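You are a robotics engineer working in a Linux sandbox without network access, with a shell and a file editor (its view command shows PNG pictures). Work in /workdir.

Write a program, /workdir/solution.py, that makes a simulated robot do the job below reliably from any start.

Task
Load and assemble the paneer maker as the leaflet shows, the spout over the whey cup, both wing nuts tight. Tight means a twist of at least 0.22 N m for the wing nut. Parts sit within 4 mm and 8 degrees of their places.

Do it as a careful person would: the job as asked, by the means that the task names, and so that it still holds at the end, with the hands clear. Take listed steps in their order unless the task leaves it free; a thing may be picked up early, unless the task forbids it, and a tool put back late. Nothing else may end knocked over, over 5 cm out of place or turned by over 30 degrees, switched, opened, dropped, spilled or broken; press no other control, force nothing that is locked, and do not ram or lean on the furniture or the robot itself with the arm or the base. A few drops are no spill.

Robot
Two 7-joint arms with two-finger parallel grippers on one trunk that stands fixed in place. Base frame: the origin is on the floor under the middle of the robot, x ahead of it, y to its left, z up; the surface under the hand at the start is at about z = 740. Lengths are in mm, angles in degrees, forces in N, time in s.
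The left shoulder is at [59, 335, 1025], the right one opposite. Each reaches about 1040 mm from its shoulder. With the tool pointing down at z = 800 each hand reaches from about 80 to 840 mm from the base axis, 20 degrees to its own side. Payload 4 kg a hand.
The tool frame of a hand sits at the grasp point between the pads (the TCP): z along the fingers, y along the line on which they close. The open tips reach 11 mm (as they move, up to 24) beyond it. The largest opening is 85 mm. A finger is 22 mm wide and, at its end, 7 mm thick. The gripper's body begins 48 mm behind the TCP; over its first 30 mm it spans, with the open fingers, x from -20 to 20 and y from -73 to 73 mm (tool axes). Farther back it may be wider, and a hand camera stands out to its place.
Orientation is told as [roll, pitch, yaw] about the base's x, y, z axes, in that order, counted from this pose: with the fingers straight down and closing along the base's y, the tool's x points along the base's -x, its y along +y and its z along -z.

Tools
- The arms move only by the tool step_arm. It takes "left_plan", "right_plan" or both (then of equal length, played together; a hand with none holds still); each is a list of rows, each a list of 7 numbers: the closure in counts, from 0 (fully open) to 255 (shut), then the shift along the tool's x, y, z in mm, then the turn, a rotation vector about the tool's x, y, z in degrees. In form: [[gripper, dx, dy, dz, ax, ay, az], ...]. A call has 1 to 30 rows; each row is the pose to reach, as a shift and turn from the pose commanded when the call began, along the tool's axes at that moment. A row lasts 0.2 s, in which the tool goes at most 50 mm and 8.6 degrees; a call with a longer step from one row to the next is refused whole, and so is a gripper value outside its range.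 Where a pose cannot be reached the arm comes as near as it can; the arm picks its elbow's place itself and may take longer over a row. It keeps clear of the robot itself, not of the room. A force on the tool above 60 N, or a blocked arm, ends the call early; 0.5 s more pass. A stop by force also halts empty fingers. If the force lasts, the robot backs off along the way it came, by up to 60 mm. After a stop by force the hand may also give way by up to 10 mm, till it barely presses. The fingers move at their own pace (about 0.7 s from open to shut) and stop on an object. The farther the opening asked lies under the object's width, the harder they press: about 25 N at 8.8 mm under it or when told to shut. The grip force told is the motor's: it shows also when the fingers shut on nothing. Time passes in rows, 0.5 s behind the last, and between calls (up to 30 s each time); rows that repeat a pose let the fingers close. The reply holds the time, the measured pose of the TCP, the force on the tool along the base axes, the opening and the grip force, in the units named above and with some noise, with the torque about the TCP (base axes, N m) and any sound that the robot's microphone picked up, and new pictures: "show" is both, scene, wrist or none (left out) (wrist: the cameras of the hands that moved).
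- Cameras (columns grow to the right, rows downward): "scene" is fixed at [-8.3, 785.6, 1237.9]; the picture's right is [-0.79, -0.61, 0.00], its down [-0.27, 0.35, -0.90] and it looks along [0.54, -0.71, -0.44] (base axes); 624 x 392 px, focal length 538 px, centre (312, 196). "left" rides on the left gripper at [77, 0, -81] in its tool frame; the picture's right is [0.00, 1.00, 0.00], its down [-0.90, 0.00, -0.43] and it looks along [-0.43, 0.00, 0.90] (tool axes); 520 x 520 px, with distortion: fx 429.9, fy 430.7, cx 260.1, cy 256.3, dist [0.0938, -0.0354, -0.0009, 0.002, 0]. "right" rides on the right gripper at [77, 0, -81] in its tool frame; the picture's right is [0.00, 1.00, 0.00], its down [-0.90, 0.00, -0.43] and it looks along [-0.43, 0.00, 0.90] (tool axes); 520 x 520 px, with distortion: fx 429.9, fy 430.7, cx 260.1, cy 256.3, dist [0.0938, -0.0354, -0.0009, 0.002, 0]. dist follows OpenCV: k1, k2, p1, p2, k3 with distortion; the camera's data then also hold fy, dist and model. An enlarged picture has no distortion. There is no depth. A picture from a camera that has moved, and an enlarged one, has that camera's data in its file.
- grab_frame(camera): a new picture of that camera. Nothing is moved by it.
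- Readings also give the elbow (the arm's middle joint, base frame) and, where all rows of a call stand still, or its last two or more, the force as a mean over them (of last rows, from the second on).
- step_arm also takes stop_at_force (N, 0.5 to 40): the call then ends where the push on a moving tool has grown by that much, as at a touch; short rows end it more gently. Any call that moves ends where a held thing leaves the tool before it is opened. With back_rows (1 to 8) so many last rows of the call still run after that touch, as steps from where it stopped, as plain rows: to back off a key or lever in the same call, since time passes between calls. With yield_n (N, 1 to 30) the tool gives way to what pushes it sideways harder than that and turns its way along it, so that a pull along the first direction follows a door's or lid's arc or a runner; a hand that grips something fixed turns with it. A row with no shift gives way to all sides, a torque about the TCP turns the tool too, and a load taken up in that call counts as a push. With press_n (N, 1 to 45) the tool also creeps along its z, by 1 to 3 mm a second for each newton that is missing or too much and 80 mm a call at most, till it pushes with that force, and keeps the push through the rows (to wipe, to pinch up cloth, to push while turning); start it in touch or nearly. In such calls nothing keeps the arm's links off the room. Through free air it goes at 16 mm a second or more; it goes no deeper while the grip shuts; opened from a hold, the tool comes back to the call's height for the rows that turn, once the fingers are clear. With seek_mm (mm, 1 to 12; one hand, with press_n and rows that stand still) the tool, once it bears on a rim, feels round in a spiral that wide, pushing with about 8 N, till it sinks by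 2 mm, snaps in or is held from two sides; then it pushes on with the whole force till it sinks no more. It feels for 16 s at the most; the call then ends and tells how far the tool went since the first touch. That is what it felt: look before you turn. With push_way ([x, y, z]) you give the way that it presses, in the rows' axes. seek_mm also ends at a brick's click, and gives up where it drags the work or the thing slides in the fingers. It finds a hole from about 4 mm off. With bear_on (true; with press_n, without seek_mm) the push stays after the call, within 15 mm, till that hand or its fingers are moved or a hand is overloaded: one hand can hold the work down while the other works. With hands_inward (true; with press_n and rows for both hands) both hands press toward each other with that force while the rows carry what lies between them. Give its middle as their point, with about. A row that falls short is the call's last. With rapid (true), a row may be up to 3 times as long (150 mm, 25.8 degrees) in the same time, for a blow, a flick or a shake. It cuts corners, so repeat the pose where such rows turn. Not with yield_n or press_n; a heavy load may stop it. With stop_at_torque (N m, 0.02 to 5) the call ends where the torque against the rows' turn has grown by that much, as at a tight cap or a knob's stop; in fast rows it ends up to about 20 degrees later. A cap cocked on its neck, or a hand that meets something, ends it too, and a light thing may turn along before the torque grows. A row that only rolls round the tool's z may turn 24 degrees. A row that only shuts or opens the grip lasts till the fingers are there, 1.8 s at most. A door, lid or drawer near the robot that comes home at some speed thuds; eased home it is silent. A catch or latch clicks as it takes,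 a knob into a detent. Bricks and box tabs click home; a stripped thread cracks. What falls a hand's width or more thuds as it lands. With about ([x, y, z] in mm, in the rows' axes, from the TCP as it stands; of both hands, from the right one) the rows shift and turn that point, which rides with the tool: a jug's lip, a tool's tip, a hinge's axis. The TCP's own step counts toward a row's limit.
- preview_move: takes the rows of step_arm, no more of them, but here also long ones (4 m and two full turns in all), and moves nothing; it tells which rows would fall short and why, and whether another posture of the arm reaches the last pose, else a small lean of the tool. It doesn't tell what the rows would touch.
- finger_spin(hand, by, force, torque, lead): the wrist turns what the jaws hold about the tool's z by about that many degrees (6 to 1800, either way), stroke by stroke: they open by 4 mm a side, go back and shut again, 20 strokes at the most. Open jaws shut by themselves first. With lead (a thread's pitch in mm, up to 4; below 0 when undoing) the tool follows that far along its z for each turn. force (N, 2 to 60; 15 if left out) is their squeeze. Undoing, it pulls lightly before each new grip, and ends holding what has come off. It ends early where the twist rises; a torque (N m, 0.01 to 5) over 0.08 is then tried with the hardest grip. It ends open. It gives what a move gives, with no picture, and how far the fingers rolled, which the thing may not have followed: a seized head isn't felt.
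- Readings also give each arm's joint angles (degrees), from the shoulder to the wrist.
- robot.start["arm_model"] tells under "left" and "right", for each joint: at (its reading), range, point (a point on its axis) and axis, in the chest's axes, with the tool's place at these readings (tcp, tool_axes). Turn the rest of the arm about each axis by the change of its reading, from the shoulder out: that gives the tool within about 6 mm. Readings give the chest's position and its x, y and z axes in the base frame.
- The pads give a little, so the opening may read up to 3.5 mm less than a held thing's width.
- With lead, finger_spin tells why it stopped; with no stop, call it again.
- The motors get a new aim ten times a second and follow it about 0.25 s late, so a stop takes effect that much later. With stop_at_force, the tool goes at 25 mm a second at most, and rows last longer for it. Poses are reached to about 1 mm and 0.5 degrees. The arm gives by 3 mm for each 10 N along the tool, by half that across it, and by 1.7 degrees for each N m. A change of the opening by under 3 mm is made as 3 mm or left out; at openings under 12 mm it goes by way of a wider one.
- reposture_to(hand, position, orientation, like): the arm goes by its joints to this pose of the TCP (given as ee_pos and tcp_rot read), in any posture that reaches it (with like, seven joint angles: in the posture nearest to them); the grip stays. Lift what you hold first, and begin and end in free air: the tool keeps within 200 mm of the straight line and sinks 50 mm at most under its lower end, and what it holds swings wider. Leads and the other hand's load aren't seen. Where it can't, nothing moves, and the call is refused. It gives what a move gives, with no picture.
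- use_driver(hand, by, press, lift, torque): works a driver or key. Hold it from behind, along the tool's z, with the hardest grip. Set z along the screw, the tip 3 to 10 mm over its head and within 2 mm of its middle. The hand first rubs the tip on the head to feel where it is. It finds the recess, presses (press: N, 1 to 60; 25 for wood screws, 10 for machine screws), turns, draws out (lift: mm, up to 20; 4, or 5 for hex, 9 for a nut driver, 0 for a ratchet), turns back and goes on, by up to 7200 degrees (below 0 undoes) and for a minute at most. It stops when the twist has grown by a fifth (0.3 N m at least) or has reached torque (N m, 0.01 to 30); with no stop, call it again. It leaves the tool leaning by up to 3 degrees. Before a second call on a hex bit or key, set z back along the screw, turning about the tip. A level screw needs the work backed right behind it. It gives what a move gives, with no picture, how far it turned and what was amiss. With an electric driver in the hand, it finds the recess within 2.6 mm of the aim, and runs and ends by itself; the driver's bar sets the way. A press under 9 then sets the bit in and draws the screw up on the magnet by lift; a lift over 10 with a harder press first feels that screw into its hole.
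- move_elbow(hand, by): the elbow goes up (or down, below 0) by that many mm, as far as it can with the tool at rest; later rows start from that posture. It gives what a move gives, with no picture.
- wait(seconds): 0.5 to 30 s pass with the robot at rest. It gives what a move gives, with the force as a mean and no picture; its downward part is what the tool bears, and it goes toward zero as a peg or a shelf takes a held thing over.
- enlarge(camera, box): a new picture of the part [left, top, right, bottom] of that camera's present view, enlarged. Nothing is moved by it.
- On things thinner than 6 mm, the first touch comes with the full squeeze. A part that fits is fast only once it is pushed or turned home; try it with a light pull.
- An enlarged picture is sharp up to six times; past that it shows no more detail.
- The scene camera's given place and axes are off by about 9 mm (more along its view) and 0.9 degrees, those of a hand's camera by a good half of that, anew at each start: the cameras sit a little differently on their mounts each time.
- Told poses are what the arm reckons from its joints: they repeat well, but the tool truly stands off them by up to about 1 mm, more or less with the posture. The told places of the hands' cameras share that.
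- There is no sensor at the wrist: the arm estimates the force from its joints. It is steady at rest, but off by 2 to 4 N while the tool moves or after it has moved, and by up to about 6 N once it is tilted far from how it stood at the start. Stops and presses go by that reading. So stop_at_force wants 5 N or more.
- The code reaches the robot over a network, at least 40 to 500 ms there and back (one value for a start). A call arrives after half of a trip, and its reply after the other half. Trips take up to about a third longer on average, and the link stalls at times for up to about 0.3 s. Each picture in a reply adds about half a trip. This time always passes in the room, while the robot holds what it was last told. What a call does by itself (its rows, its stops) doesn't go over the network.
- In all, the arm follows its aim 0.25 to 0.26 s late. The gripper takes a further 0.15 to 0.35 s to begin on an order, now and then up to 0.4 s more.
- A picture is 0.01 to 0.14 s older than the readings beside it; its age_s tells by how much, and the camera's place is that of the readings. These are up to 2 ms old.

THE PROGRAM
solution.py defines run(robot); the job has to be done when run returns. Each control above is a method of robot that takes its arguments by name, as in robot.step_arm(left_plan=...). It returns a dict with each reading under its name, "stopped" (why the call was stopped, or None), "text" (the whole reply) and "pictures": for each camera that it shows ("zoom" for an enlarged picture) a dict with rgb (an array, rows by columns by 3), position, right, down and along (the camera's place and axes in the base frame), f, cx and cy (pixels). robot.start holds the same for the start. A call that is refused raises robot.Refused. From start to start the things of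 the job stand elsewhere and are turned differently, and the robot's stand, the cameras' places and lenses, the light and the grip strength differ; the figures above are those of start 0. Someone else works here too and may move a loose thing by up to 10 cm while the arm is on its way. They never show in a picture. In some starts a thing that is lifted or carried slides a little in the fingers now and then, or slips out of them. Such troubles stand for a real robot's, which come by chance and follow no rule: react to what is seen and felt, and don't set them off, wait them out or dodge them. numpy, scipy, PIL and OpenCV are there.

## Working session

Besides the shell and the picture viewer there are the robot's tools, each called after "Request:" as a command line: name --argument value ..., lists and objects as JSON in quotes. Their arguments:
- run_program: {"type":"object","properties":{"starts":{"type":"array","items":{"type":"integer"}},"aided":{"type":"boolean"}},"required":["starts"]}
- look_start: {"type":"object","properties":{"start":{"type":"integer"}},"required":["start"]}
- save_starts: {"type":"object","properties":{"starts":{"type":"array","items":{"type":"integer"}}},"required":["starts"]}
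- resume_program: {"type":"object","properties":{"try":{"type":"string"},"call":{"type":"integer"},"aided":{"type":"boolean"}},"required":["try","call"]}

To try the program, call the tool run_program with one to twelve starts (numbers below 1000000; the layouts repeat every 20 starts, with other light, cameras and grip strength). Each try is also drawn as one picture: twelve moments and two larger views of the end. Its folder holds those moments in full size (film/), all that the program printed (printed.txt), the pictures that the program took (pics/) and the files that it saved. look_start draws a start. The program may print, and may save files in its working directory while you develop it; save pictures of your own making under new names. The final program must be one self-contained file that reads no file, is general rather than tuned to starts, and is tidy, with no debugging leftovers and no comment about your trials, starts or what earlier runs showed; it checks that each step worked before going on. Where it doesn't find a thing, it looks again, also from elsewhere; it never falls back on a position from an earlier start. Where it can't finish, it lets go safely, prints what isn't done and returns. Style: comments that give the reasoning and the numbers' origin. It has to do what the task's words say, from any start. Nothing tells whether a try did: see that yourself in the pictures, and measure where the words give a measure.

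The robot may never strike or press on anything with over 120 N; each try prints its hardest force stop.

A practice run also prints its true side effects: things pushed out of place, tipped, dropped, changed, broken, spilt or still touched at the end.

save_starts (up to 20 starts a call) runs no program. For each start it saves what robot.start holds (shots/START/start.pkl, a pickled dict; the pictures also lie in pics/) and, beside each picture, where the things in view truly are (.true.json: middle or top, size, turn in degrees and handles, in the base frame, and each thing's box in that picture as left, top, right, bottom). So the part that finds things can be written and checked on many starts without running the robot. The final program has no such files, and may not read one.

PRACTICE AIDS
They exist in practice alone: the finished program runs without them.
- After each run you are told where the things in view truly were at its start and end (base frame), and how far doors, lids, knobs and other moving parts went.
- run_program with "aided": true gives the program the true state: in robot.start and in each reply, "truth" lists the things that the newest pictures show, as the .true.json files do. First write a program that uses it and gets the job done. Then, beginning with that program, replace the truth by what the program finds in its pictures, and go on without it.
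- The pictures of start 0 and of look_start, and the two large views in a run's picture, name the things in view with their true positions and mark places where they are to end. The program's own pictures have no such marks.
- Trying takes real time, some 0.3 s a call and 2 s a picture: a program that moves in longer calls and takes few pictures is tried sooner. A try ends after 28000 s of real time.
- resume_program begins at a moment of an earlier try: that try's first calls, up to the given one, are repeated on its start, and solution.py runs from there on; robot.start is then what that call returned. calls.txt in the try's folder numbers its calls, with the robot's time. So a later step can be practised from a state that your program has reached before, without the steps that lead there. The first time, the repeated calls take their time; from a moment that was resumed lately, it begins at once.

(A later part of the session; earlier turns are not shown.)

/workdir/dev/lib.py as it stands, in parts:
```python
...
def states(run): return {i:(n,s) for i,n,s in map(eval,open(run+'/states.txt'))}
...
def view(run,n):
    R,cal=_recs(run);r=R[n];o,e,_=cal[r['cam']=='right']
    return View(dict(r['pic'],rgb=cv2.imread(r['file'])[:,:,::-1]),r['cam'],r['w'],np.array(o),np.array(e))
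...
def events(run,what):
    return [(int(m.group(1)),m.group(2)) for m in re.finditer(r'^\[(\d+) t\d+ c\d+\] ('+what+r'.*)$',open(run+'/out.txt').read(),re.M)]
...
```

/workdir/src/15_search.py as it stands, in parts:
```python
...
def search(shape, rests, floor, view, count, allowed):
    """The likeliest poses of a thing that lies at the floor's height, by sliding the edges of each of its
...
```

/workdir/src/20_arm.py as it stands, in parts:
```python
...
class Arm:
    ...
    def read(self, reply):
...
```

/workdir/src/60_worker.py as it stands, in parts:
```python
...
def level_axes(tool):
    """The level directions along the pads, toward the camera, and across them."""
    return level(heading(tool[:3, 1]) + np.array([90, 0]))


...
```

Request:
run_program --starts '[0,3,14,4]' --aided true

```text
start 0: the program ran to its end; ended at 1571 s after 873 calls; force stops 0; side effects: none; picture: runs/022_start0/film.png
truly, at the start (base frame, mm): paneer maker base middle [468.0, 32.0, 846.0], turned 169.0 degrees; drip dish middle [606.0, 411.0, 759.0], turned -40.0 degrees; whey cup middle [344.0, -166.0, 762.0], turned 71.0 degrees; drain disc middle [378.0, 370.0, 754.0], turned 103.0 degrees; cake of curd middle [474.0, 343.0, 758.0], turned -72.0 degrees; drain disc middle [474.0, 450.0, 754.0], turned -84.0 degrees; cake of curd middle [369.0, 218.0, 758.0], turned 9.0 degrees; cheese hoop middle [561.0, 238.0, 781.0], turned 23.0 degrees; follower middle [451.0, 232.0, 768.0], turned 13.0 degrees; press bar middle [580.0, -236.0, 757.0], turned -76.0 degrees; spring seat middle [319.0, -354.0, 750.0], turned 89.0 degrees; press spring middle [399.0, -175.0, 765.0], turned 130.0 degrees; thick washer middle [477.0, -172.0,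 752.0], turned 149.0 degrees; spring seat middle [464.0, -231.0, 754.0], turned -19.0 degrees; press spring middle [512.0, -289.0, 765.0], turned 164.0 degrees; thick washer middle [510.0, -348.0, 752.0], turned -173.0 degrees
truly, at the end (base frame, mm): paneer maker base middle [467.0, 32.0, 846.0], turned 169.0 degrees; drip dish middle [464.0, 18.0, 798.0], turned 168.0 degrees; whey cup middle [478.0, 89.0, 774.0], turned 74.0 degrees; drain disc middle [462.0, 6.0, 798.0], turned 35.0 degrees; cake of curd middle [463.0, 6.0, 834.0], turned -122.0 degrees; cake of curd middle [462.0, 6.0, 810.0], turned -39.0 degrees; cheese hoop middle [462.0, 7.0, 825.0], turned -6.0 degrees; follower middle [462.0, 7.0, 860.0], turned -12.0 degrees; press bar middle [461.0, 8.0, 886.0], turned -11.0 degrees; spring seat middle [541.0, -8.0, 897.0], turned 44.0 degrees; press spring middle [541.0, -8.0, 916.0], turned 85.0 degrees; spring seat middle [383.0, 23.0, 897.0], turned 18.0 degrees; press spring middle [383.0, 23.0, 916.0], turned -93.0 degrees; thick washer middle [510.0, -348.0, 752.0], turned -173.0 degrees; wing nut middle [332.0, -301.0, 758.0], turned -135.0 degrees; wing nut middle [370.0, -259.0, 758.0], turned 1.0 degrees
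8 retries; Not finished: the press spring could not be fitted.

start 3: the program ran to its end; ended at 986 s after 538 calls; force stops 0; side effects: none; picture: runs/022_start3/film.png
truly, at the start (base frame, mm): paneer maker base middle [562.0, -78.0, 846.0], turned -75.0 degrees; drip dish middle [698.0, 312.0, 758.0], turned -9.0 degrees; whey cup middle [553.0, -334.0, 762.0], turned 123.0 degrees; drain disc middle [479.0, 109.0, 753.0], turned -138.0 degrees; cake of curd middle [556.0, 335.0, 758.0], turned 175.0 degrees; drain disc middle [486.0, 202.0, 754.0], turned -45.0 degrees; cake of curd middle [462.0, 337.0, 754.0], turned -29.0 degrees; cheese hoop middle [731.0, 141.0, 781.0], turned -9.0 degrees; follower middle [567.0, 129.0, 768.0], turned 90.0 degrees; press bar middle [712.0, -360.0, 757.0], turned -90.0 degrees; spring seat middle [555.0, -276.0, 754.0], turned 162.0 degrees; press spring middle [468.0, -374.0, 755.0], turned 5.0 degrees; thick washer middle [631.0, -305.0, 752.0], turned 29.0 degrees; press spring middle [460.0, -440.0, 755.0], turned 101.0 degrees; wing nut middle [457.0, -331.0, 750.0], turned 91.0 degrees; wing nut middle [563.0, -429.0, 758.0], turned -73.0 degrees
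truly, at the end (base frame, mm): paneer maker base middle [563.0, -76.0, 846.0], turned -76.0 degrees; drip dish middle [578.0, -74.0, 798.0], turned -76.0 degrees; whey cup middle [508.0, -90.0, 774.0], turned 140.0 degrees; drain disc middle [589.0, -71.0, 822.0], turned 17.0 degrees; cake of curd middle [589.0, -72.0, 810.0], turned -138.0 degrees; drain disc middle [589.0, -71.0, 798.0], turned -47.0 degrees; cake of curd middle [589.0, -72.0, 834.0], turned -145.0 degrees; cheese hoop middle [589.0, -71.0, 825.0], turned -34.0 degrees; follower middle [590.0, -72.0, 860.0], turned 75.0 degrees; press bar middle [588.0, -71.0, 886.0], turned 104.0 degrees; spring seat middle [607.0, -148.0, 897.0], turned 179.0 degrees; press spring middle [569.0, 7.0, 916.0], turned 60.0 degrees; spring seat middle [569.0, 7.0, 897.0], turned -116.0 degrees; press spring middle [607.0, -149.0, 916.0], turned 117.0 degrees; thick washer middle [569.0, 7.0, 933.0], turned -166.0 degrees; wing nut middle [569.0, 7.0, 953.0], turned 126.0 degrees
2 retries; [537 t982 c78] step ===== 17 None

start 14: the program ran to its end; ended at 1468 s after 749 calls; force stops 0; side effects: pp spring1 is still touched; picture: runs/022_start14/film.png
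truly, at the start (base frame, mm): paneer maker base middle [577.0, 16.0, 846.0], turned 149.0 degrees; drip dish middle [703.0, 452.0, 755.0], turned 149.0 degrees; whey cup middle [413.0, -170.0, 758.0], turned 108.0 degrees; drain disc middle [571.0, 212.0, 754.0], turned -56.0 degrees; cake of curd middle [537.0, 424.0, 758.0], turned 33.0 degrees; drain disc middle [469.0, 346.0, 754.0], turned -101.0 degrees; cake of curd middle [547.0, 331.0, 758.0], turned -101.0 degrees; cheese hoop middle [684.0, 272.0, 781.0], turned 110.0 degrees; follower middle [458.0, 229.0, 768.0], turned -106.0 degrees; press bar middle [662.0, -260.0, 757.0], turned -90.0 degrees; spring seat middle [520.0, -166.0, 754.0], turned 149.0 degrees; press spring middle [412.0, -291.0, 755.0], turned -131.0 degrees; thick washer middle [413.0, -235.0, 742.0], turned 34.0 degrees; spring seat middle [545.0, -232.0, 754.0], turned -23.0 degrees; press spring middle [615.0, -194.0, 765.0], turned -86.0 degrees; thick washer middle [713.0, -180.0, 749.0], turned 93.0 degrees
truly, at the end (base frame, mm): paneer maker base middle [576.0, 24.0, 846.0], turned 146.0 degrees; drip dish middle [569.0, 12.0, 798.0], turned 145.0 degrees; whey cup middle [608.0, 72.0, 774.0], turned -82.0 degrees; drain disc middle [564.0, 1.0, 822.0], turned -102.0 degrees; cake of curd middle [563.0, 2.0, 834.0], turned -44.0 degrees; drain disc middle [563.0, 2.0, 798.0], turned 152.0 degrees; cake of curd middle [564.0, 2.0, 810.0], turned 170.0 degrees; cheese hoop middle [564.0, 2.0, 825.0], turned 52.0 degrees; follower middle [566.0, 2.0, 860.0], turned -161.0 degrees; press bar middle [562.0, 3.0, 886.0], turned 146.0 degrees; spring seat middle [628.0, -42.0, 897.0], turned 162.0 degrees; press spring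 middle [496.0, 49.0, 916.0], turned -113.0 degrees; thick washer middle [413.0, -235.0, 742.0], turned 34.0 degrees; spring seat middle [496.0, 48.0, 897.0], turned -5.0 degrees; press spring middle [495.0, 49.0, 993.0], turned -78.0 degrees; wing nut middle [580.0, -355.0, 758.0], turned -2.0 degrees
8 retries; Not finished: the press spring could not be fitted.

start 4: the program ran to its end; ended at 1763 s after 885 calls; force stops 0; side effects: none; picture: runs/022_start4/film.png
truly, at the start (base frame, mm): paneer maker base middle [645.0, 73.0, 846.0], turned -1.0 degrees; drip dish middle [815.0, 496.0, 758.0], turned -8.0 degrees; whey cup middle [638.0, -278.0, 762.0], turned -171.0 degrees; drain disc middle [773.0, 246.0, 751.0], turned -45.0 degrees; cake of curd middle [669.0, 465.0, 758.0], turned -90.0 degrees; drain disc middle [557.0, 375.0, 754.0], turned -94.0 degrees; cake of curd middle [533.0, 247.0, 754.0], turned 24.0 degrees; cheese hoop middle [756.0, 379.0, 781.0], turned -113.0 degrees; follower middle [591.0, 486.0, 768.0], turned -142.0 degrees; press bar middle [798.0, -241.0, 757.0], turned 86.0 degrees; spring seat middle [724.0, -266.0, 754.0], turned -55.0 degrees; press spring middle [567.0, -125.0, 765.0], turned -90.0 degrees; thick washer middle [567.0, -248.0, 752.0], turned -132.0 degrees; spring seat middle [701.0, -173.0, 754.0], turned 167.0 degrees; press spring middle [539.0, -162.0, 765.0], turned 102.0 degrees; thick washer middle [701.0, -120.0, 752.0], turned 91.0 degrees
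truly, at the end (base frame, mm): paneer maker base middle [639.0, 79.0, 846.0], turned -2.0 degrees; drip dish middle [639.0, 92.0, 798.0], turned -3.0 degrees; whey cup middle [637.0, 20.0, 774.0], turned -111.0 degrees; drain disc middle [642.0, 97.0, 822.0], turned -23.0 degrees; cake of curd middle [641.0, 97.0, 810.0], turned -154.0 degrees; drain disc middle [641.0, 98.0, 798.0], turned -155.0 degrees; cake of curd middle [642.0, 97.0, 834.0], turned -14.0 degrees; cheese hoop middle [642.0, 98.0, 825.0], turned -151.0 degrees; follower middle [642.0, 97.0, 860.0], turned 173.0 degrees; press bar middle [639.0, 103.0, 886.0], turned 178.0 degrees; spring seat middle [560.0, 107.0, 897.0], turned 13.0 degrees; press spring middle [567.0, -125.0, 765.0], turned -90.0 degrees; thick washer middle [567.0, -248.0, 752.0], turned -132.0 degrees; spring seat middle [719.0, 101.0, 897.0], turned 149.0 degrees; press spring middle [720.0, 100.0, 916.0], turned 146.0 degrees; wing nut middle [550.0, -199.0, 758.0], turned -174.0 degrees
14 retries; Not finished: the press spring could not be fitted.
```

```bash
cd /workdir; cat > tmp/show.sh <<'E'
#!/bin/bash
# show.sh run fromstep tostep [pattern to drop]
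sed -n "/===== $2 /,/===== $3 /p" runs/$1/out.txt | grep -Ev "\] (mark|base|pregrasp${4:+|$4})" | sed -E 's/ t[0-9]+ c[0-9]+//; s/ +/ /g; s/ q \[.*//' | cut -c1-130
E
chmod +x tmp/show.sh; tmp/show.sh 022_start3 8 17 "grip|goal"; echo; tmp/show.sh 022_start0 11 17 "grip|goal"| head -24
```

```text
[271] step ===== 8 press bar
[280] examine press bar s=0.66 [ 712.7 -360.2 755.5] tilt 1 moved [-0.36 0.16 -0.18] gap -1.9
[280] plan right cost 0.2 direct H [-0. 0. 25.33] lean 0 tilts 1 0 sweep 6.0
[289] hold press bar s=0.71 d [0. 0.01 0.86] r [ 0.1 0.36 -0.07]
[292] lower (0, 0) left 37.5 of 74.0 miss [-0.03 0.62 37.83] F [1.5 0.2 0.3] stopped in row 7 (
[294] lower (-1, 0) left 0.0 of 74.0 miss [-0.63 -0.68 1.53] F [0. 2. 2.4] 
[303] inspect press bar s=0.58 off [ 0.71 0.18 -1.11] turned 0.2
[303] step ===== 9 spring seat
[307] examine spring seat s=0.67 [ 555.8 -275.4 753.4] tilt 3 moved [-0.28 1.07 1.33] gap -1.3
[307] plan right cost 0.5 direct H [-0. 0. 25.31] lean 0 tilts 3 0 sweep 6.0
[315] hold spring seat s=0.51 d [-0.57 -0.03 0.62] r [-0.11 2.04 0.01]
[318] lower (0, 0) left 0.0 of 60.0 miss [-0.33 0.23 0.76] F [ 1.7 -0.1 -1. ] 
[327] inspect spring seat s=0.67 off [0.43 0.54 0.16] turned 3.6
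[327] step ===== 10 spring seat
[339] survey [ 620. -359. 751.]
 spring seat s=0.48 [ 762.6 -413.5 750. ] tilt 45 gap -1.9
[343] examine spring seat s=0.56 [ 762.5 -412.6 749.5] tilt 43 moved [-0.1 0.9 -0.53] gap -2.3
[343] plan right cost 5.5 direct H [-10.89 0. 25.19] lean 45 tilts 6 45 sweep 6.0
[351] hold spring seat s=0.89 d [-0.32 0.17 0.31] r [0.09 1.39 0.25]
[354] lower (0, 0) left 0.0 of 60.0 miss [-0.23 0.51 -0.52] F [2.2 0.2 1.3] 
[363] inspect spring seat s=0.71 off [-0.01 -0.11 -0.04] turned 2.7
[363] step ===== 11 press spring
[369] examine press spring s=0.48 [ 461.4 -439.8 752.5] tilt 3 moved [ 0.17 0.24 -1.25] gap -3.0
[369] plan right cost 1.4 direct H [-0. 0. 38.19] lean 0 tilts 3 0 sweep 6.0
[378] hold press spring s=0.33 d [-0.41 -0.22 0.25] r [ 0.19 -0.26 -0.03]
[381] lower (0, 0) left 0.0 of 52.0 miss [ 0.71 -0.49 -0.12] F [2. 2.7 1. ] 
[390] inspect press spring s=0.47 off [ 0.8 -0.79 1.65] turned 4.6
[390] step ===== 12 press spring
[394] examine press spring s=0.37 [ 468.1 -374. 752.9] tilt 3 moved [ -9.51 -0.78 -16.57] gap -2.6
[394] plan right cost 1.0 direct H [-0. 0. 38.19] lean 0 tilts 3 0 sweep 6.0
[402] hold press spring s=0.77 d [-1.82 0.91 0.25] r [ 0.52 -4.88 0.03]
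[404] lower (0, 0) left 48.4 of 52.0 miss [ 0.03 0.12 48.73] F [1.3 0.4 0.4] stopped in row 11 
[405] lower (-1, 0) left 19.8 of 52.0 miss [-2.07 0.12 20.03] F [-2.1 -0.1 0.2] stopped in row 23 
[406] lower (1, 0) left 19.9 of 52.0 miss [ 0.13 1.12 20.13] F [-3. -0.3 0.9] stopped in row 7 (
[407] lower (0, 1) left 19.9 of 52.0 miss [ 0.03 -0.08 20.23] F [ 2.2 -0.4 -0.2] stopped in row 7 (
[408] lower (0, -1) left 0.0 of 52.0 miss [ 0.23 0.92 -0.17] F [ 1.4 -1. -0.1] 
[417] inspect press spring s=0.38 off [0.21 0.28 1.14] turned 4.3
[417] step ===== 13 thick washer
[421] examine thick washer s=0.70 [ 631.6 -304.9 751.3] tilt 3 moved [-0.49 0.33 0.61] gap -1.7
[421] plan right cost 0.0 direct H [-0. 0. 25.18] lean 0 tilts 3 0 sweep 6.0
[429] hold thick washer s=0.71 d [-0.49 0.14 0.38] r [-0.07 0.34 -0.01]
[431] lower (0, 0) left 0.0 of 22.0 miss [ 0.08 -0.5 0.62] F [ 2.5 0.5 -0.5] 
[440] inspect thick washer s=0.73 off [ 0.62 -0.12 -0.59] turned 3.0
[440] step ===== 14 thick washer
[444] examine thick washer s=0.65 [ 658.9 -379.2 751.2] tilt 1 moved [-0.14 -0.07 0.27] gap -1.5
[444] plan right cost 0.0 direct H [-0. 0. 25.18] lean 0 tilts 1 0 sweep 6.0
[452] hold thick washer s=0.74 d [-0.69 0.11 0.31] r [ 0.08 0.72 -0. ]
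[454] lower (0, 0) left 0.0 of 22.0 miss [ 0.19 -0.38 0.85] F [1.2 0.6 1.4] 
[463] inspect thick washer s=0.76 off [ 0.6 0.15 -0.4 ] turned 3.7
[463] step ===== 15 wing nut
[467] examine wing nut s=0.49 [ 563.5 -426.8 756.9] tilt 91 moved [-0.88 2.2 0.33] gap -0.8
[467] plan right cost 10.6 direct H [-6.72 0. 20.66] lean 75 tilts 16 75 sweep 6.0
Trying again: the jaws closed to 28 mm, which is not the wing nut.
[480] examine wing nut s=0.49 [ 564. -423.6 756.1] tilt 90 moved [ 0.52 3.21 -0.74] gap -1.7
[480] plan right cost 12.1 direct H [-6.72 0. 20.66] lean 75 tilts 15 75 sweep 3.0
Trying again: the jaws closed to 26 mm, which is not the wing nut.
[493] examine wing nut s=0.48 [ 564.5 -418.3 756.3] tilt 90 moved [0.48 5.38 0.22] gap -1.6
[493] plan right cost 12.7 direct H [-14.2 -0. 16.98] lean 90 tilts 2 90 sweep 6.0
[503] hold wing nut s=0.61 d [0.3 0.13 0.2 ] r [-0.07 -0.23 0.14]
[505] lower (0, 0) left 0.0 of 8.0 miss [-0.23 -0.07 0.95] F [ 3. -1.8 2.2] 
[514] inspect wing nut s=0.58 off [-0.36 0.08 -2.33] turned 0.2
[514] step ===== 16 wing nut
[518] examine wing nut s=0.54 [ 457.4 -331.1 748.4] tilt 1 moved [-0.49 -0.09 0.4 ] gap -1.6
[518] plan right cost 0.3 direct H [-0. -0. 28.68] lean 0 tilts 1 0 sweep 6.0
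[526] hold wing nut s=0.61 d [-0.5 0.04 0.24] r [ 0.1 -0.41 -0.24]
[528] lower (0, 0) left 0.0 of 8.0 miss [ 0.2 -0.17 0.58] F [ 1.8 0.5 -0.2] 
[537] inspect wing nut s=0.60 off [-0.02 -0.23 -2. ] turned 0.5
[537] step ===== 17 None

[369] step ===== 11 press spring
[373] examine press spring s=0.44 [ 511.8 -290.9 762.1] tilt 8 moved [-1.9 1.41 -0.12] gap -3.9
[373] plan right cost 1.3 direct H [-0. 0. 38.19] lean 0 tilts 8 0 sweep 6.0
[381] hold press spring s=0.64 d [-0.55 0.22 0.42] r [ 0.14 -1.59 0.04]
[383] lower (0, 0) left 48.2 of 52.0 miss [ 0.34 0.02 48.54] F [-0.4 1. 2.3] stopped in row 10 
[384] lower (-1, 0) left 19.1 of 52.0 miss [ 0.64 -1.28 19.44] F [0.4 0.2 1. ] stopped in row 23 
[385] lower (1, 0) left 19.3 of 52.0 miss [ 0.14 -0.18 19.54] F [ 0.7 -2.8 1.8] stopped in row 8 (
[386] lower (0, 1) left 19.4 of 52.0 miss [ 0.44 0.92 19.64] F [0.1 0.7 2.3] stopped in row 7 (
[387] lower (0, -1) left 0.0 of 52.0 miss [-0.46 0.32 0.24] F [1. 0.6 1. ] 
[396] inspect press spring s=0.31 off [-1.9 9.68 -0.86] turned 20.7
[402] inspect press spring s=0.42 off [ 2.33 2.27 -1.97] turned 5.8
[408] inspect press spring s=0.48 off [ 1.5 1.33 -0.98] turned 2.9
[408] step ===== 12 press spring
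[412] examine press spring s=0.44 [ 398.9 -174.5 763.4] tilt 7 moved [-0.59 2.87 1.55] gap -2.5
[412] plan right cost 1.0 direct H [-0. 0. 38.19] lean 0 tilts 7 0 sweep 6.0
[420] hold press spring s=0.68 d [-0.64 0.51 0.21] r [ 0.42 -3.09 0.05]
[422] lower (0, 0) left 21.1 of 52.0 miss [-0.72 0.09 21.4 ] F [-0.9 0.1 1.7] stopped in row 23 
[423] lower (-1, 0) left 0.0 of 52.0 miss [-0.42 0.09 0.6 ] F [-0.7 1.6 0.5] 
[432] inspect press spring s=0.38 off [ 7.78 -2.96 -1.51] turned 17.3
[438] inspect press spring s=0.40 off [ 7.64 -2.91 -2.01] turned 17.0
[444] inspect press spring s=0.39 off [ 8.29 -2.95 -1.91] turned 17.9
Trying again: the press spring does not sit right.
[448] examine press spring s=0.38 [538. -6.2 912.4] tilt 15 moved [-2.1 1.61 -3.26] gap -7.5
Trying again: the press spring is not where it seemed to be.
```

```bash
cd /workdir && tmp/show.sh 022_start14 8 17 "grip|goal|hold|plan|examine"| head -24; echo; grep "Trying\|=====" runs/022_start4/out.txt | cut -d']' -f2 | uniq -c;  tmp/show.sh 022_start4 8 17 "grip|goal|hold|examine"| head -44
```

```text
[271] step ===== 8 press bar
[292] lower (0, 0) left 37.4 of 74.0 miss [ 0.24 -0.43 37.72] F [-0.3 1.1 1.2] stopped in row 7 (
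[294] lower (-1, 0) left 0.0 of 74.0 miss [-0.36 0.27 3.02] F [2. 0.1 3.3] 
[303] inspect press bar s=0.53 off [ 0.7 -0.8 0.28] turned 0.7
[303] step ===== 9 spring seat
[318] lower (0, 0) left 0.0 of 60.0 miss [-0.26 -0.07 0.32] F [-1.4 0.1 0.9] 
[327] inspect spring seat s=0.64 off [ 0.2 -0.59 0.04] turned 3.6
[327] step ===== 10 spring seat
[341] lower (0, 0) left 56.6 of 60.0 miss [ 0.4 -0.84 56.93] F [-1.4 1.4 -1.6] stopped in row 10 
[342] lower (-1, 0) left 55.9 of 60.0 miss [-1. 0.26 56.23] F [-0.4 0.5 -0.2] stopped in row 7 (
[343] lower (1, 0) left 56.7 of 60.0 miss [ 0. 0.36 57.03] F [-1. 0.2 -0.1] stopped in row 7 (
[344] lower (0, 1) left 56.6 of 60.0 miss [ 0.5 -0.44 56.93] F [-0.8 0.3 0. ] stopped in row 8 (
[345] lower (0, -1) left 56.8 of 60.0 miss [ 0.1 0.56 57.13] F [-1.3 0.3 0.2] stopped in row 8 (
[346] lower (-1, -1) left 56.1 of 60.0 miss [-0.6 0.06 56.43] F [-1.7 1.1 -0.1] stopped in row 8 (
[347] lower (-1, 1) left 55.3 of 60.0 miss [-0.4 -0.64 55.63] F [ 0.2 0.1 -0.5] stopped in row 9 (
[348] lower (1, 1) left 57.1 of 60.0 miss [ 0.8 0.06 57.43] F [-0.2 1. -1.1] stopped in row 8 (
[349] lower (1, -1) left 56.8 of 60.0 miss [ 0.5 0.06 57.13] F [-1.5 0.7 -0.1] stopped in row 7 (
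[350] lower (2, 0) left 57.2 of 60.0 miss [ 1.2 1.96 57.53] F [-0.5 0.2 1.3] stopped in row 7 (
[352] lower (-2, 0) left 0.0 of 60.0 miss [-0.8 -0.84 0.23] F [-1.1 -0.2 1.2] 
[361] inspect spring seat s=0.60 off [-0.6 0.62 0.78] turned 6.5
[361] step ===== 11 press spring
[376] lower (0, 0) left 0.0 of 52.0 miss [-0.11 -0.39 0.33] F [-1. 0.6 1. ] 
[385] inspect press spring s=0.39 off [-2.91 4.47 -3.33] turned 12.0
[391] inspect press spring s=0.39 off [-3.31 5.19 -3.5 ] turned 13.7

      1  step ===== 0 whey cup
      1  step ===== 1 drip dish
      1  step ===== 2 drain disc
      1  step ===== 3 cake of curd
      1  step ===== 4 drain disc
      1  step ===== 5 cake of curd
      1  step ===== 6 cheese hoop
      1  step ===== 7 follower
      1  step ===== 8 press bar
      1 Trying again: the press bar does not go into its place.
      1 Trying again: the base is nowhere to be seen.
      1 Trying again: the press bar does not go into its place.
      3 Trying again: the base is nowhere to be seen.
      1  step ===== 9 spring seat
      1  step ===== 10 spring seat
      1  step ===== 11 press spring
      1 Trying again: the press spring is not where it seemed to be.
      1 Trying again: the press spring does not sit right.
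      2 Trying again: the press spring is not where it seemed to be.
      2 Trying again: the arm cannot get there.
      2 Trying again: the press spring is not where it seemed to be.
[267] step ===== 8 press bar
[276] plan right cost 6.7 direct H [10.16 0. 27.27] lean 20 tilts 21 20 sweep 4.0
[288] lower (0, 0) left 44.7 of 74.0 miss [ 0.27 -0.29 44.95] F [ 0.1 1.3 -2. ] stopped in row 5 (
[289] lower (-1, 0) left 39.4 of 74.0 miss [ 0.57 -0.49 39.65] F [ 2.7 -1.8 -3.6] stopped in row 10 
[290] lower (1, 0) left 39.9 of 74.0 miss [ 0.17 -0.19 40.15] F [ 4.1 -2.4 0. ] stopped in row 9 (
[291] lower (0, 1) left 39.6 of 74.0 miss [ 0.27 0.31 39.85] F [ 3.9 -2.2 0.4] stopped in row 9 (
[292] lower (0, -1) left 37.3 of 74.0 miss [ 0.77 -0.19 37.55] F [ 4.9 -1.5 -2.8] stopped in row 10 
[293] lower (-1, -1) left 37.3 of 74.0 miss [ 0.67 -0.39 37.55] F [ 2.6 2. -0.7] stopped in row 9 (
[294] lower (-1, 1) left 37.2 of 74.0 miss [ 0.57 -0.19 37.45] F [ 2.2 -1.1 0.1] stopped in row 8 (
[295] lower (1, 1) left 37.2 of 74.0 miss [ 0.57 -0.29 37.45] F [4. 0. 0.1] stopped in row 8 (
[296] lower (1, -1) left 37.1 of 74.0 miss [ 0.07 -0.29 37.35] F [ 1.6 0.1 -1. ] stopped in row 9 (
[297] lower (2, 0) left 37.1 of 74.0 miss [ 0.07 -0.29 37.35] F [ 4.3 0.9 -1.1] stopped in row 8 (
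[298] lower (-2, 0) left 37.1 of 74.0 miss [ 0.07 -0.19 37.35] F [ 1.9 -0.8 -0.8] stopped in row 8 (
[300] stuck (False, 'it fell short', array([ 23.4, 54.1, -54.1, 48.1, 58.4, 84. , 115.8]))
[306] lower (0, 0) left 71.6 of 74.0 miss [ 0.25 0.29 71.94] F [-0.6 2.3 -0.6] stopped in row 11 
[307] lower (-1, 0) left 71.9 of 74.0 miss [ 0.95 0.09 72.24] F [ 0.8 0. -0.4] stopped in row 9 (
[308] lower (1, 0) left 72.1 of 74.0 miss [-0.85 0.59 72.44] F [0.3 1. 0.8] stopped in row 8 (
[309] lower (0, 1) left 71.8 of 74.0 miss [ 0.05 0.69 72.14] F [ 1.2 -0.1 1.4] stopped in row 9 (
[310] lower (0, -1) left 72.0 of 74.0 miss [ 0.55 -0.81 72.34] F [-0.6 -0.2 -1.3] stopped in row 11 
[311] lower (-1, -1) left 71.8 of 74.0 miss [ 0.25 -0.01 72.14] F [ 0.8 1.6 -1.1] stopped in row 8 (
[312] lower (-1, 1) left 71.9 of 74.0 miss [ 0.45 0.69 72.24] F [ 1.2 -0.4 -1.5] stopped in row 9 (
[313] lower (1, 1) left 71.9 of 74.0 miss [-0.35 0.49 72.24] F [-0.3 0.5 -0.5] stopped in row 8 (
[314] lower (1, -1) left 71.8 of 74.0 miss [-0.55 -0.31 72.14] F [ 1.2 -0.3 -0.5] stopped in row 9 (
[315] lower (2, 0) left 71.8 of 74.0 miss [-1.45 -0.11 72.14] F [ 1.8 -1.4 -0.6] stopped in row 9 (
[316] lower (-2, 0) left 72.0 of 74.0 miss [ 1.05 -0.01 72.34] F [ 0.8 0.8 -0.3] stopped in row 8 (
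[321] lower (0, 0) left 71.7 of 74.0 miss [ 0.49 0.51 72.01] F [1.6 0.8 1.5] stopped in row 10 
[322] lower (-1, 0) left 71.9 of 74.0 miss [ 1.19 -0.09 72.21] F [ 1.6 -0.2 2.8] stopped in row 9 (
[323] lower (1, 0) left 72.2 of 74.0 miss [-1.01 -0.19 72.51] F [1.8 0. 0.9] stopped in row 9 (
[324] lower (0, 1) left 72.1 of 74.0 miss [-0.41 0.91 72.41] F [ 1.3 0.5 -1.6] stopped in row 9 (
[325] lower (0, -1) left 72.0 of 74.0 miss [-0.11 -0.59 72.31] F [0.4 1.3 1.6] stopped in row 8 (
[326] lower (-1, -1) left 72.1 of 74.0 miss [ 0.99 -0.69 72.41] F [0.9 1.4 1.3] stopped in row 9 (
[327] lower (-1, 1) left 71.9 of 74.0 miss [ 0.89 0.81 72.21] F [ 2.4 -0.5 -0.4] stopped in row 10 
[328] lower (1, 1) left 72.2 of 74.0 miss [-0.21 0.71 72.51] F [ 0.8 -0.3 -0.4] stopped in row 8 (
[329] lower (1, -1) left 71.9 of 74.0 miss [-0.71 -0.59 72.21] F [1.9 0.4 0. ] stopped in row 8 (
[330] lower (2, 0) left 72.1 of 74.0 miss [-1.31 0.21 72.41] F [ 1.8 1.2 -1.5] stopped in row 9 (
[331] lower (-2, 0) left 71.9 of 74.0 miss [ 1.39 -0.39 72.21] F [-0.4 0.8 -0.5] stopped in row 8 (
Trying again: the press bar does not go into its place.
[336] lower (0, 0) left 0.0 of 2 miss [-0.67 -0.47 0.68] F [ 0.2 -0.5 -1.9] 
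[343] plan right cost 2.4 direct H [18.31 0. 28.68] lean 10 tilts 10 10 sweep 6.0
[354] lower (0, 0) left 71.6 of 74.0 miss [-0.33 -0.68 71.94] F [1.5 0.5 0.4] stopped in row 11 
[355] lower (-1, 0) left 71.6 of 74.0 miss [-0.53 0.72 71.94] F [ 1.1 1.1 -1.2] stopped in row 9 (
[356] lower (1, 0) left 71.8 of 74.0 miss [ 0.57 -0.48 72.14] F [-0.2 2.7 -1. ] stopped in row 8 (
[357] lower (0, 1) left 71.8 of 74.0 miss [ 0.87 -0.68 72.14] F [0.1 0.1 0. ] stopped in row 9 (
[358] lower (0, -1) left 71.5 of 74.0 miss [-0.23 1.42 71.84] F [ 0.8 1.7 -2. ] stopped in row 9 (
```

```bash
cd /workdir && cat > tmp/row.py <<'E'
import sys,cv2,numpy as np,glob
H,W=int(sys.argv[1]),int(sys.argv[2]);rows=[[]]
for a in sys.argv[3:]:
    r,n,*w=a.split(':');f=sorted(glob.glob('/workdir/runs/%s/d%04d_%s*.jpg'%(r.replace('_','_start'),int(n),w[0] if w else '')))[-1];i=cv2.imread(f);i=cv2.resize(i,(round(i.shape[1]*H/i.shape[0]),H),interpolation=cv2.INTER_AREA)[:,:W]
    if sum(x.shape[1] for x in rows[-1])+i.shape[1]>W: rows.append([])
    rows[-1].append(i)
cv2.imwrite('/workdir/tmp/m.png',np.vstack([cv2.copyMakeBorder(np.hstack(r),0,0,0,W-sum(x.shape[1] for x in r),0) for r in rows]))
E
python3 tmp/row.py 350 1400 022_0:373 022_0:432 022_14:385 022_3:394 022_0:381:goal 022_3:402:goal 022_14:339:goal 022_4:285:goal; tmp/show.sh 022_start14 10 11 "lower" | head -7; tmp/show.sh 022_start4 8 9 "lower" | head -9
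```

```text
[327] step ===== 10 spring seat
[331] examine spring seat s=0.67 [ 520.5 -165.7 752.8] tilt 0 moved [ 0.04 -0.44 0.03] gap -1.3
[331] plan right cost 0.6 direct H [-0. 0. 25.31] lean 0 tilts 0 0 sweep 6.0
[336] grip left 0.0 w 26.0 g 31.2 miss [-0.44 -0.1 -0.06] F [0.7 0.9 0.8]
[339] hold spring seat s=0.60 d [-1.13 0.11 0.57] r [0.02 1.09 0. ]
[339] goal s= 0.69 d(tool) [ 1.26 -0.24 -0.03]
[361] inspect spring seat s=0.60 off [-0.6 0.62 0.78] turned 6.5
[267] step ===== 8 press bar
[276] examine press bar s=0.69 [ 797.7 -241.4 755.1] tilt 0 moved [ 0.14 -0.3 -2.77] gap -2.1
[276] plan right cost 6.7 direct H [10.16 0. 27.27] lean 20 tilts 21 20 sweep 4.0
[281] grip left 0.0 w 32.8 g 41.8 miss [-0.55 0.39 0.92] F [ 1.3 -1.2 -0.1]
[285] hold press bar s=0.61 d [-1.04 -0.12 0.63] r [-0.39 -0.52 -1.85]
[285] goal s= 0.00 0.67 d(tool) [-0.13 -0.57 0.03]
[300] stuck (False, 'it fell short', array([ 23.4, 54.1, -54.1, 48.1, 58.4, 84. , 115.8]))
[304] hold press bar s=0.72 d [ 0.15 0.13 -0.65] r [0.16 2.43 1.15]
[304] goal s= 0.00 0.18 d(tool) [-1.38 0.24 0.03]
```

View /workdir/tmp/m.png

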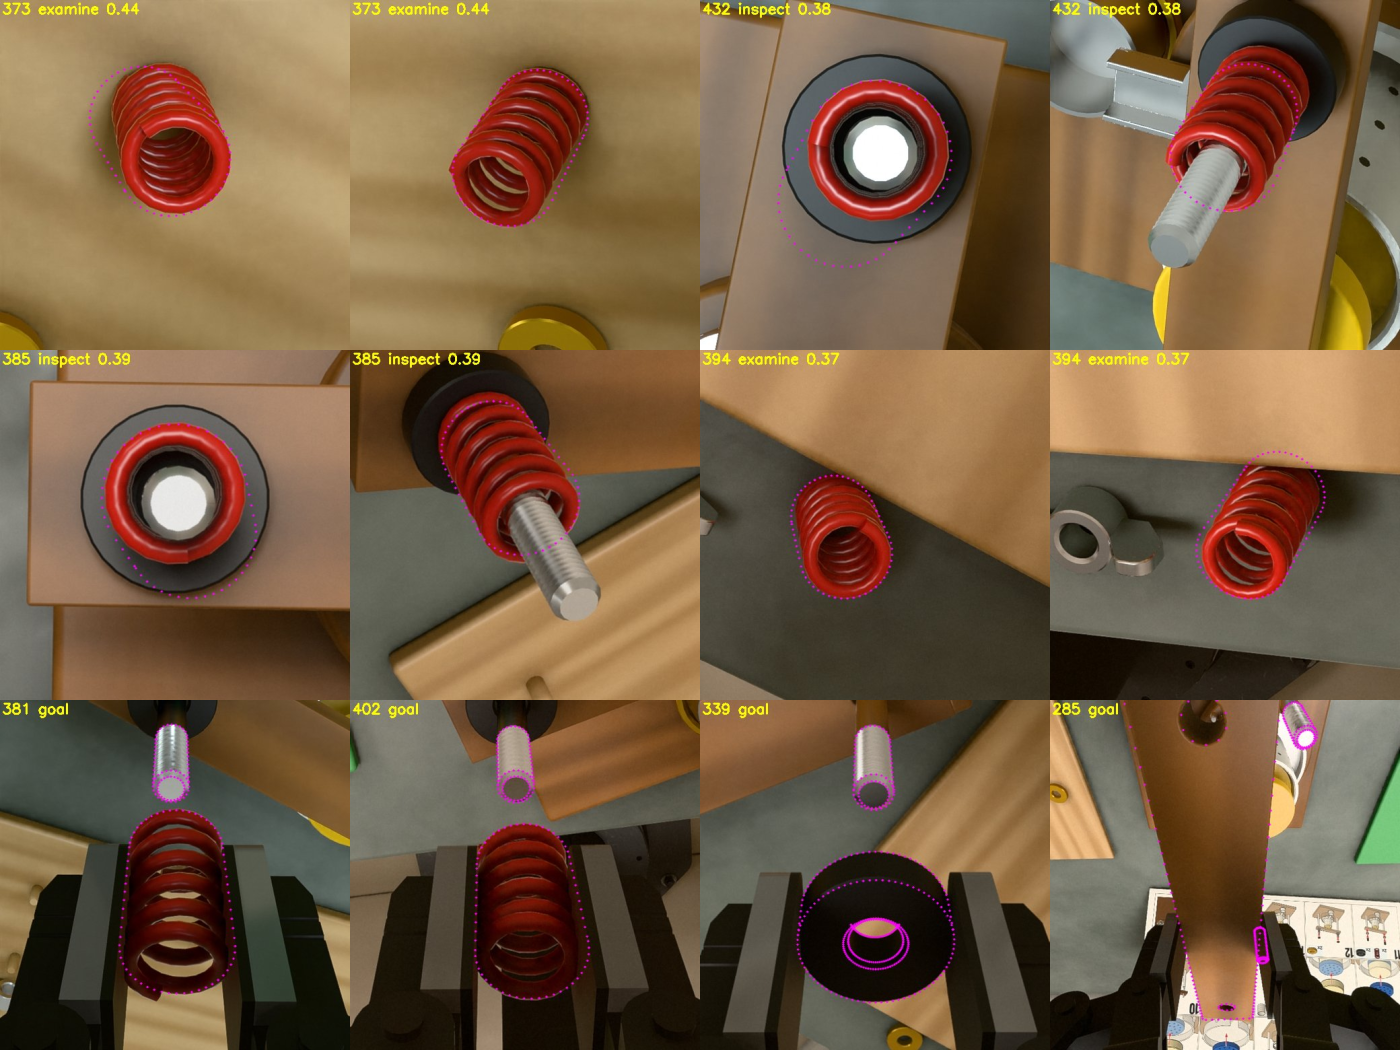

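```bash
cd /workdir && export OMP_NUM_THREADS=1 OPENBLAS_NUM_THREADS=1 && cat >> dev/lib.py <<'E'
def vec(l,key): return np.array(re.search(re.escape(key)+r' \[([^\]]*)\]',l).group(1).split(),float)
E
cat > tmp/t7.py <<'E'
exec(open('dev/lib.py').read())
A=[]
for r in sorted(glob.glob('runs/022_start*')):
    st=states(r);base=np.array(st[1][1]['base'][1])
    G=events(r,'goal');H=dict(events(r,'hold'));Lw=events(r,'lower');I=events(r,'inspect')
    for n,g in G:
        lw=[l for m,l in Lw if n<m<n+5];ins=[l for m,l in I if n<m<n+13]
        if not lw: continue
        ax=level_axes(view(r,n).tool);name=H[n].split(' s=')[0][5:]
        miss=ax@vec(lw[0],'miss');d=vec(H[n],' d');mv=vec(g,'d(tool)')
        off=ax@(base[:3,:3]@vec(ins[0],'off'))-miss if ins and name.split()[0] in('drain','cake') else [np.nan]*2
        A.append((name,[*d,*mv[:2],*miss,*off]))
for k in dict(A):
    X=np.array([a for n,a in A if n==k]);print('%-14s'%k,len(X),'hold',X[:,:3].mean(0),X[:,:3].std(0),'moved',X[:,3:5].mean(0),X[:,3:5].std(0),'miss',X[:,5:7].mean(0),X[:,5:7].std(0),'off',X[:,7:].mean(0),X[:,7:].std(0))
E
python3 tmp/t7.py; sed -n '/===== 7 /,/===== 11 /p' runs/022_start14/out.txt | grep "mark.* 2[01][0-9]\.\|base" | cut -c1-100
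```

```text
whey cup       4 hold [-0.19  0.09  0.48] [0.51 0.04 0.35] moved [-0.59  0.21] [0.14 0.15] miss [-0.05  0.14] [0.32 0.49] off [nan nan] [nan nan]
drip dish      4 hold [ 1.17 -0.04  0.03] [0.57 0.09 0.29] moved [ 0.07 -0.41] [0.53 0.46] miss [ 0.34 -0.1 ] [0.17 0.51] off [nan nan] [nan nan]
drain disc     8 hold [-0.13 -0.06  0.17] [0.38 0.1  0.5 ] moved [-0.    0.06] [0.34 0.35] miss [0.21 0.04] [0.39 0.31] off [0.04 0.01] [0.32 0.29]
cake of curd   8 hold [-0.49 -0.16  0.09] [0.39 0.12 0.54] moved [-0.21  0.05] [0.42 0.17] miss [ 0.29 -0.04] [0.34 0.44] off [0.35 0.13] [0.68 0.28]
cheese hoop    4 hold [-0.11 -0.01 -0.05] [0.5  0.01 0.69] moved [-0.11 -0.02] [0.44 0.29] miss [-0.06 -0.02] [0.12 0.18] off [nan nan] [nan nan]
follower       4 hold [-0.21 -0.06  0.32] [0.39 0.19 0.52] moved [-0.01  0.08] [0.4  0.12] miss [-0.04 -0.18] [0.21 0.21] off [nan nan] [nan nan]
press bar      16 hold [-0.23  0.03  0.39] [0.28 0.08 0.56] moved [-0.09  0.64] [0.58 0.64] miss [-0.11  0.24] [0.44 0.31] off [nan nan] [nan nan]
spring seat    8 hold [-0.48  0.08  0.63] [0.38 0.07 0.15] moved [ 0.15 -0.1 ] [0.61 0.42] miss [-0.   -0.02] [0.23 0.44] off [nan nan] [nan nan]
press spring   22 hold [-0.99  0.14  0.23] [0.69 0.31 0.25] moved [0.64 0.69] [0.8 0.8] miss [-0.18  0.05] [0.46 0.35] off [nan nan] [nan nan]
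thick washer   2 hold [-0.59  0.12  0.34] [0.1  0.02 0.04] moved [-0.22  0.17] [0.46 0.1 ] miss [-0.09  0.46] [0.02 0.04] off [nan nan] [nan nan]
wing nut       2 hold [-0.1   0.09  0.22] [0.4  0.04 0.02] moved [0.67 0.46] [0.93 0.07] miss [-0.01  0.01] [0.07 0.24] off [nan nan] [nan nan]
[271 t530 c61] base left s=0.50 [577.21  16.78 740.  ] moved [-0.22  0.06 -0.  ] 0.04
[271 t530 c61] mark s=0.46 moved [-0.12 -0.34  0.23] at [ 80.09  25.33 211.74]
[276 t540 c61] base right s=0.51 [577.24  16.94 740.  ] moved [ 0.05 -0.16 -0.  ] -0.13
[276 t540 c61] mark s=0.54 moved [ 0.57 -0.36 -0.46] at [ 79.41  25.35 211.28]
[276 t540 c61] mark s=0.57 moved [-0.12  0.17 -0.42] at [-79.98  25.09 211.33]
[303 t594 c63] base right s=0.44 [577.65  16.8  740.  ] moved [-0.43 -0.09 -0.  ] 0.16
[303 t594 c63] mark s=0.44 moved [-0.23  0.13  0.14] at [ 79.68  25.35 211.42]
[303 t594 c63] mark s=0.51 moved [-0.61 -0.19  0.09] at [-79.56  25.56 211.41]
[327 t637 c64] base right s=0.46 [577.33  16.55 740.  ] moved [ 0.16  0.39 -0.  ] -0.30
[327 t637 c64] mark s=0.68 moved [-0.22  0.08 -0.71] at [ 79.91  25.4  210.71]
[361 t701 c65] base right s=0.43 [577.56  16.72 740.  ] moved [-0.07 -0.27  0.  ] 0.16
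[361 t701 c65] mark s=0.71 moved [ 0.71  0.31 -0.31] at [-80.01  24.93 211.1 ]
```

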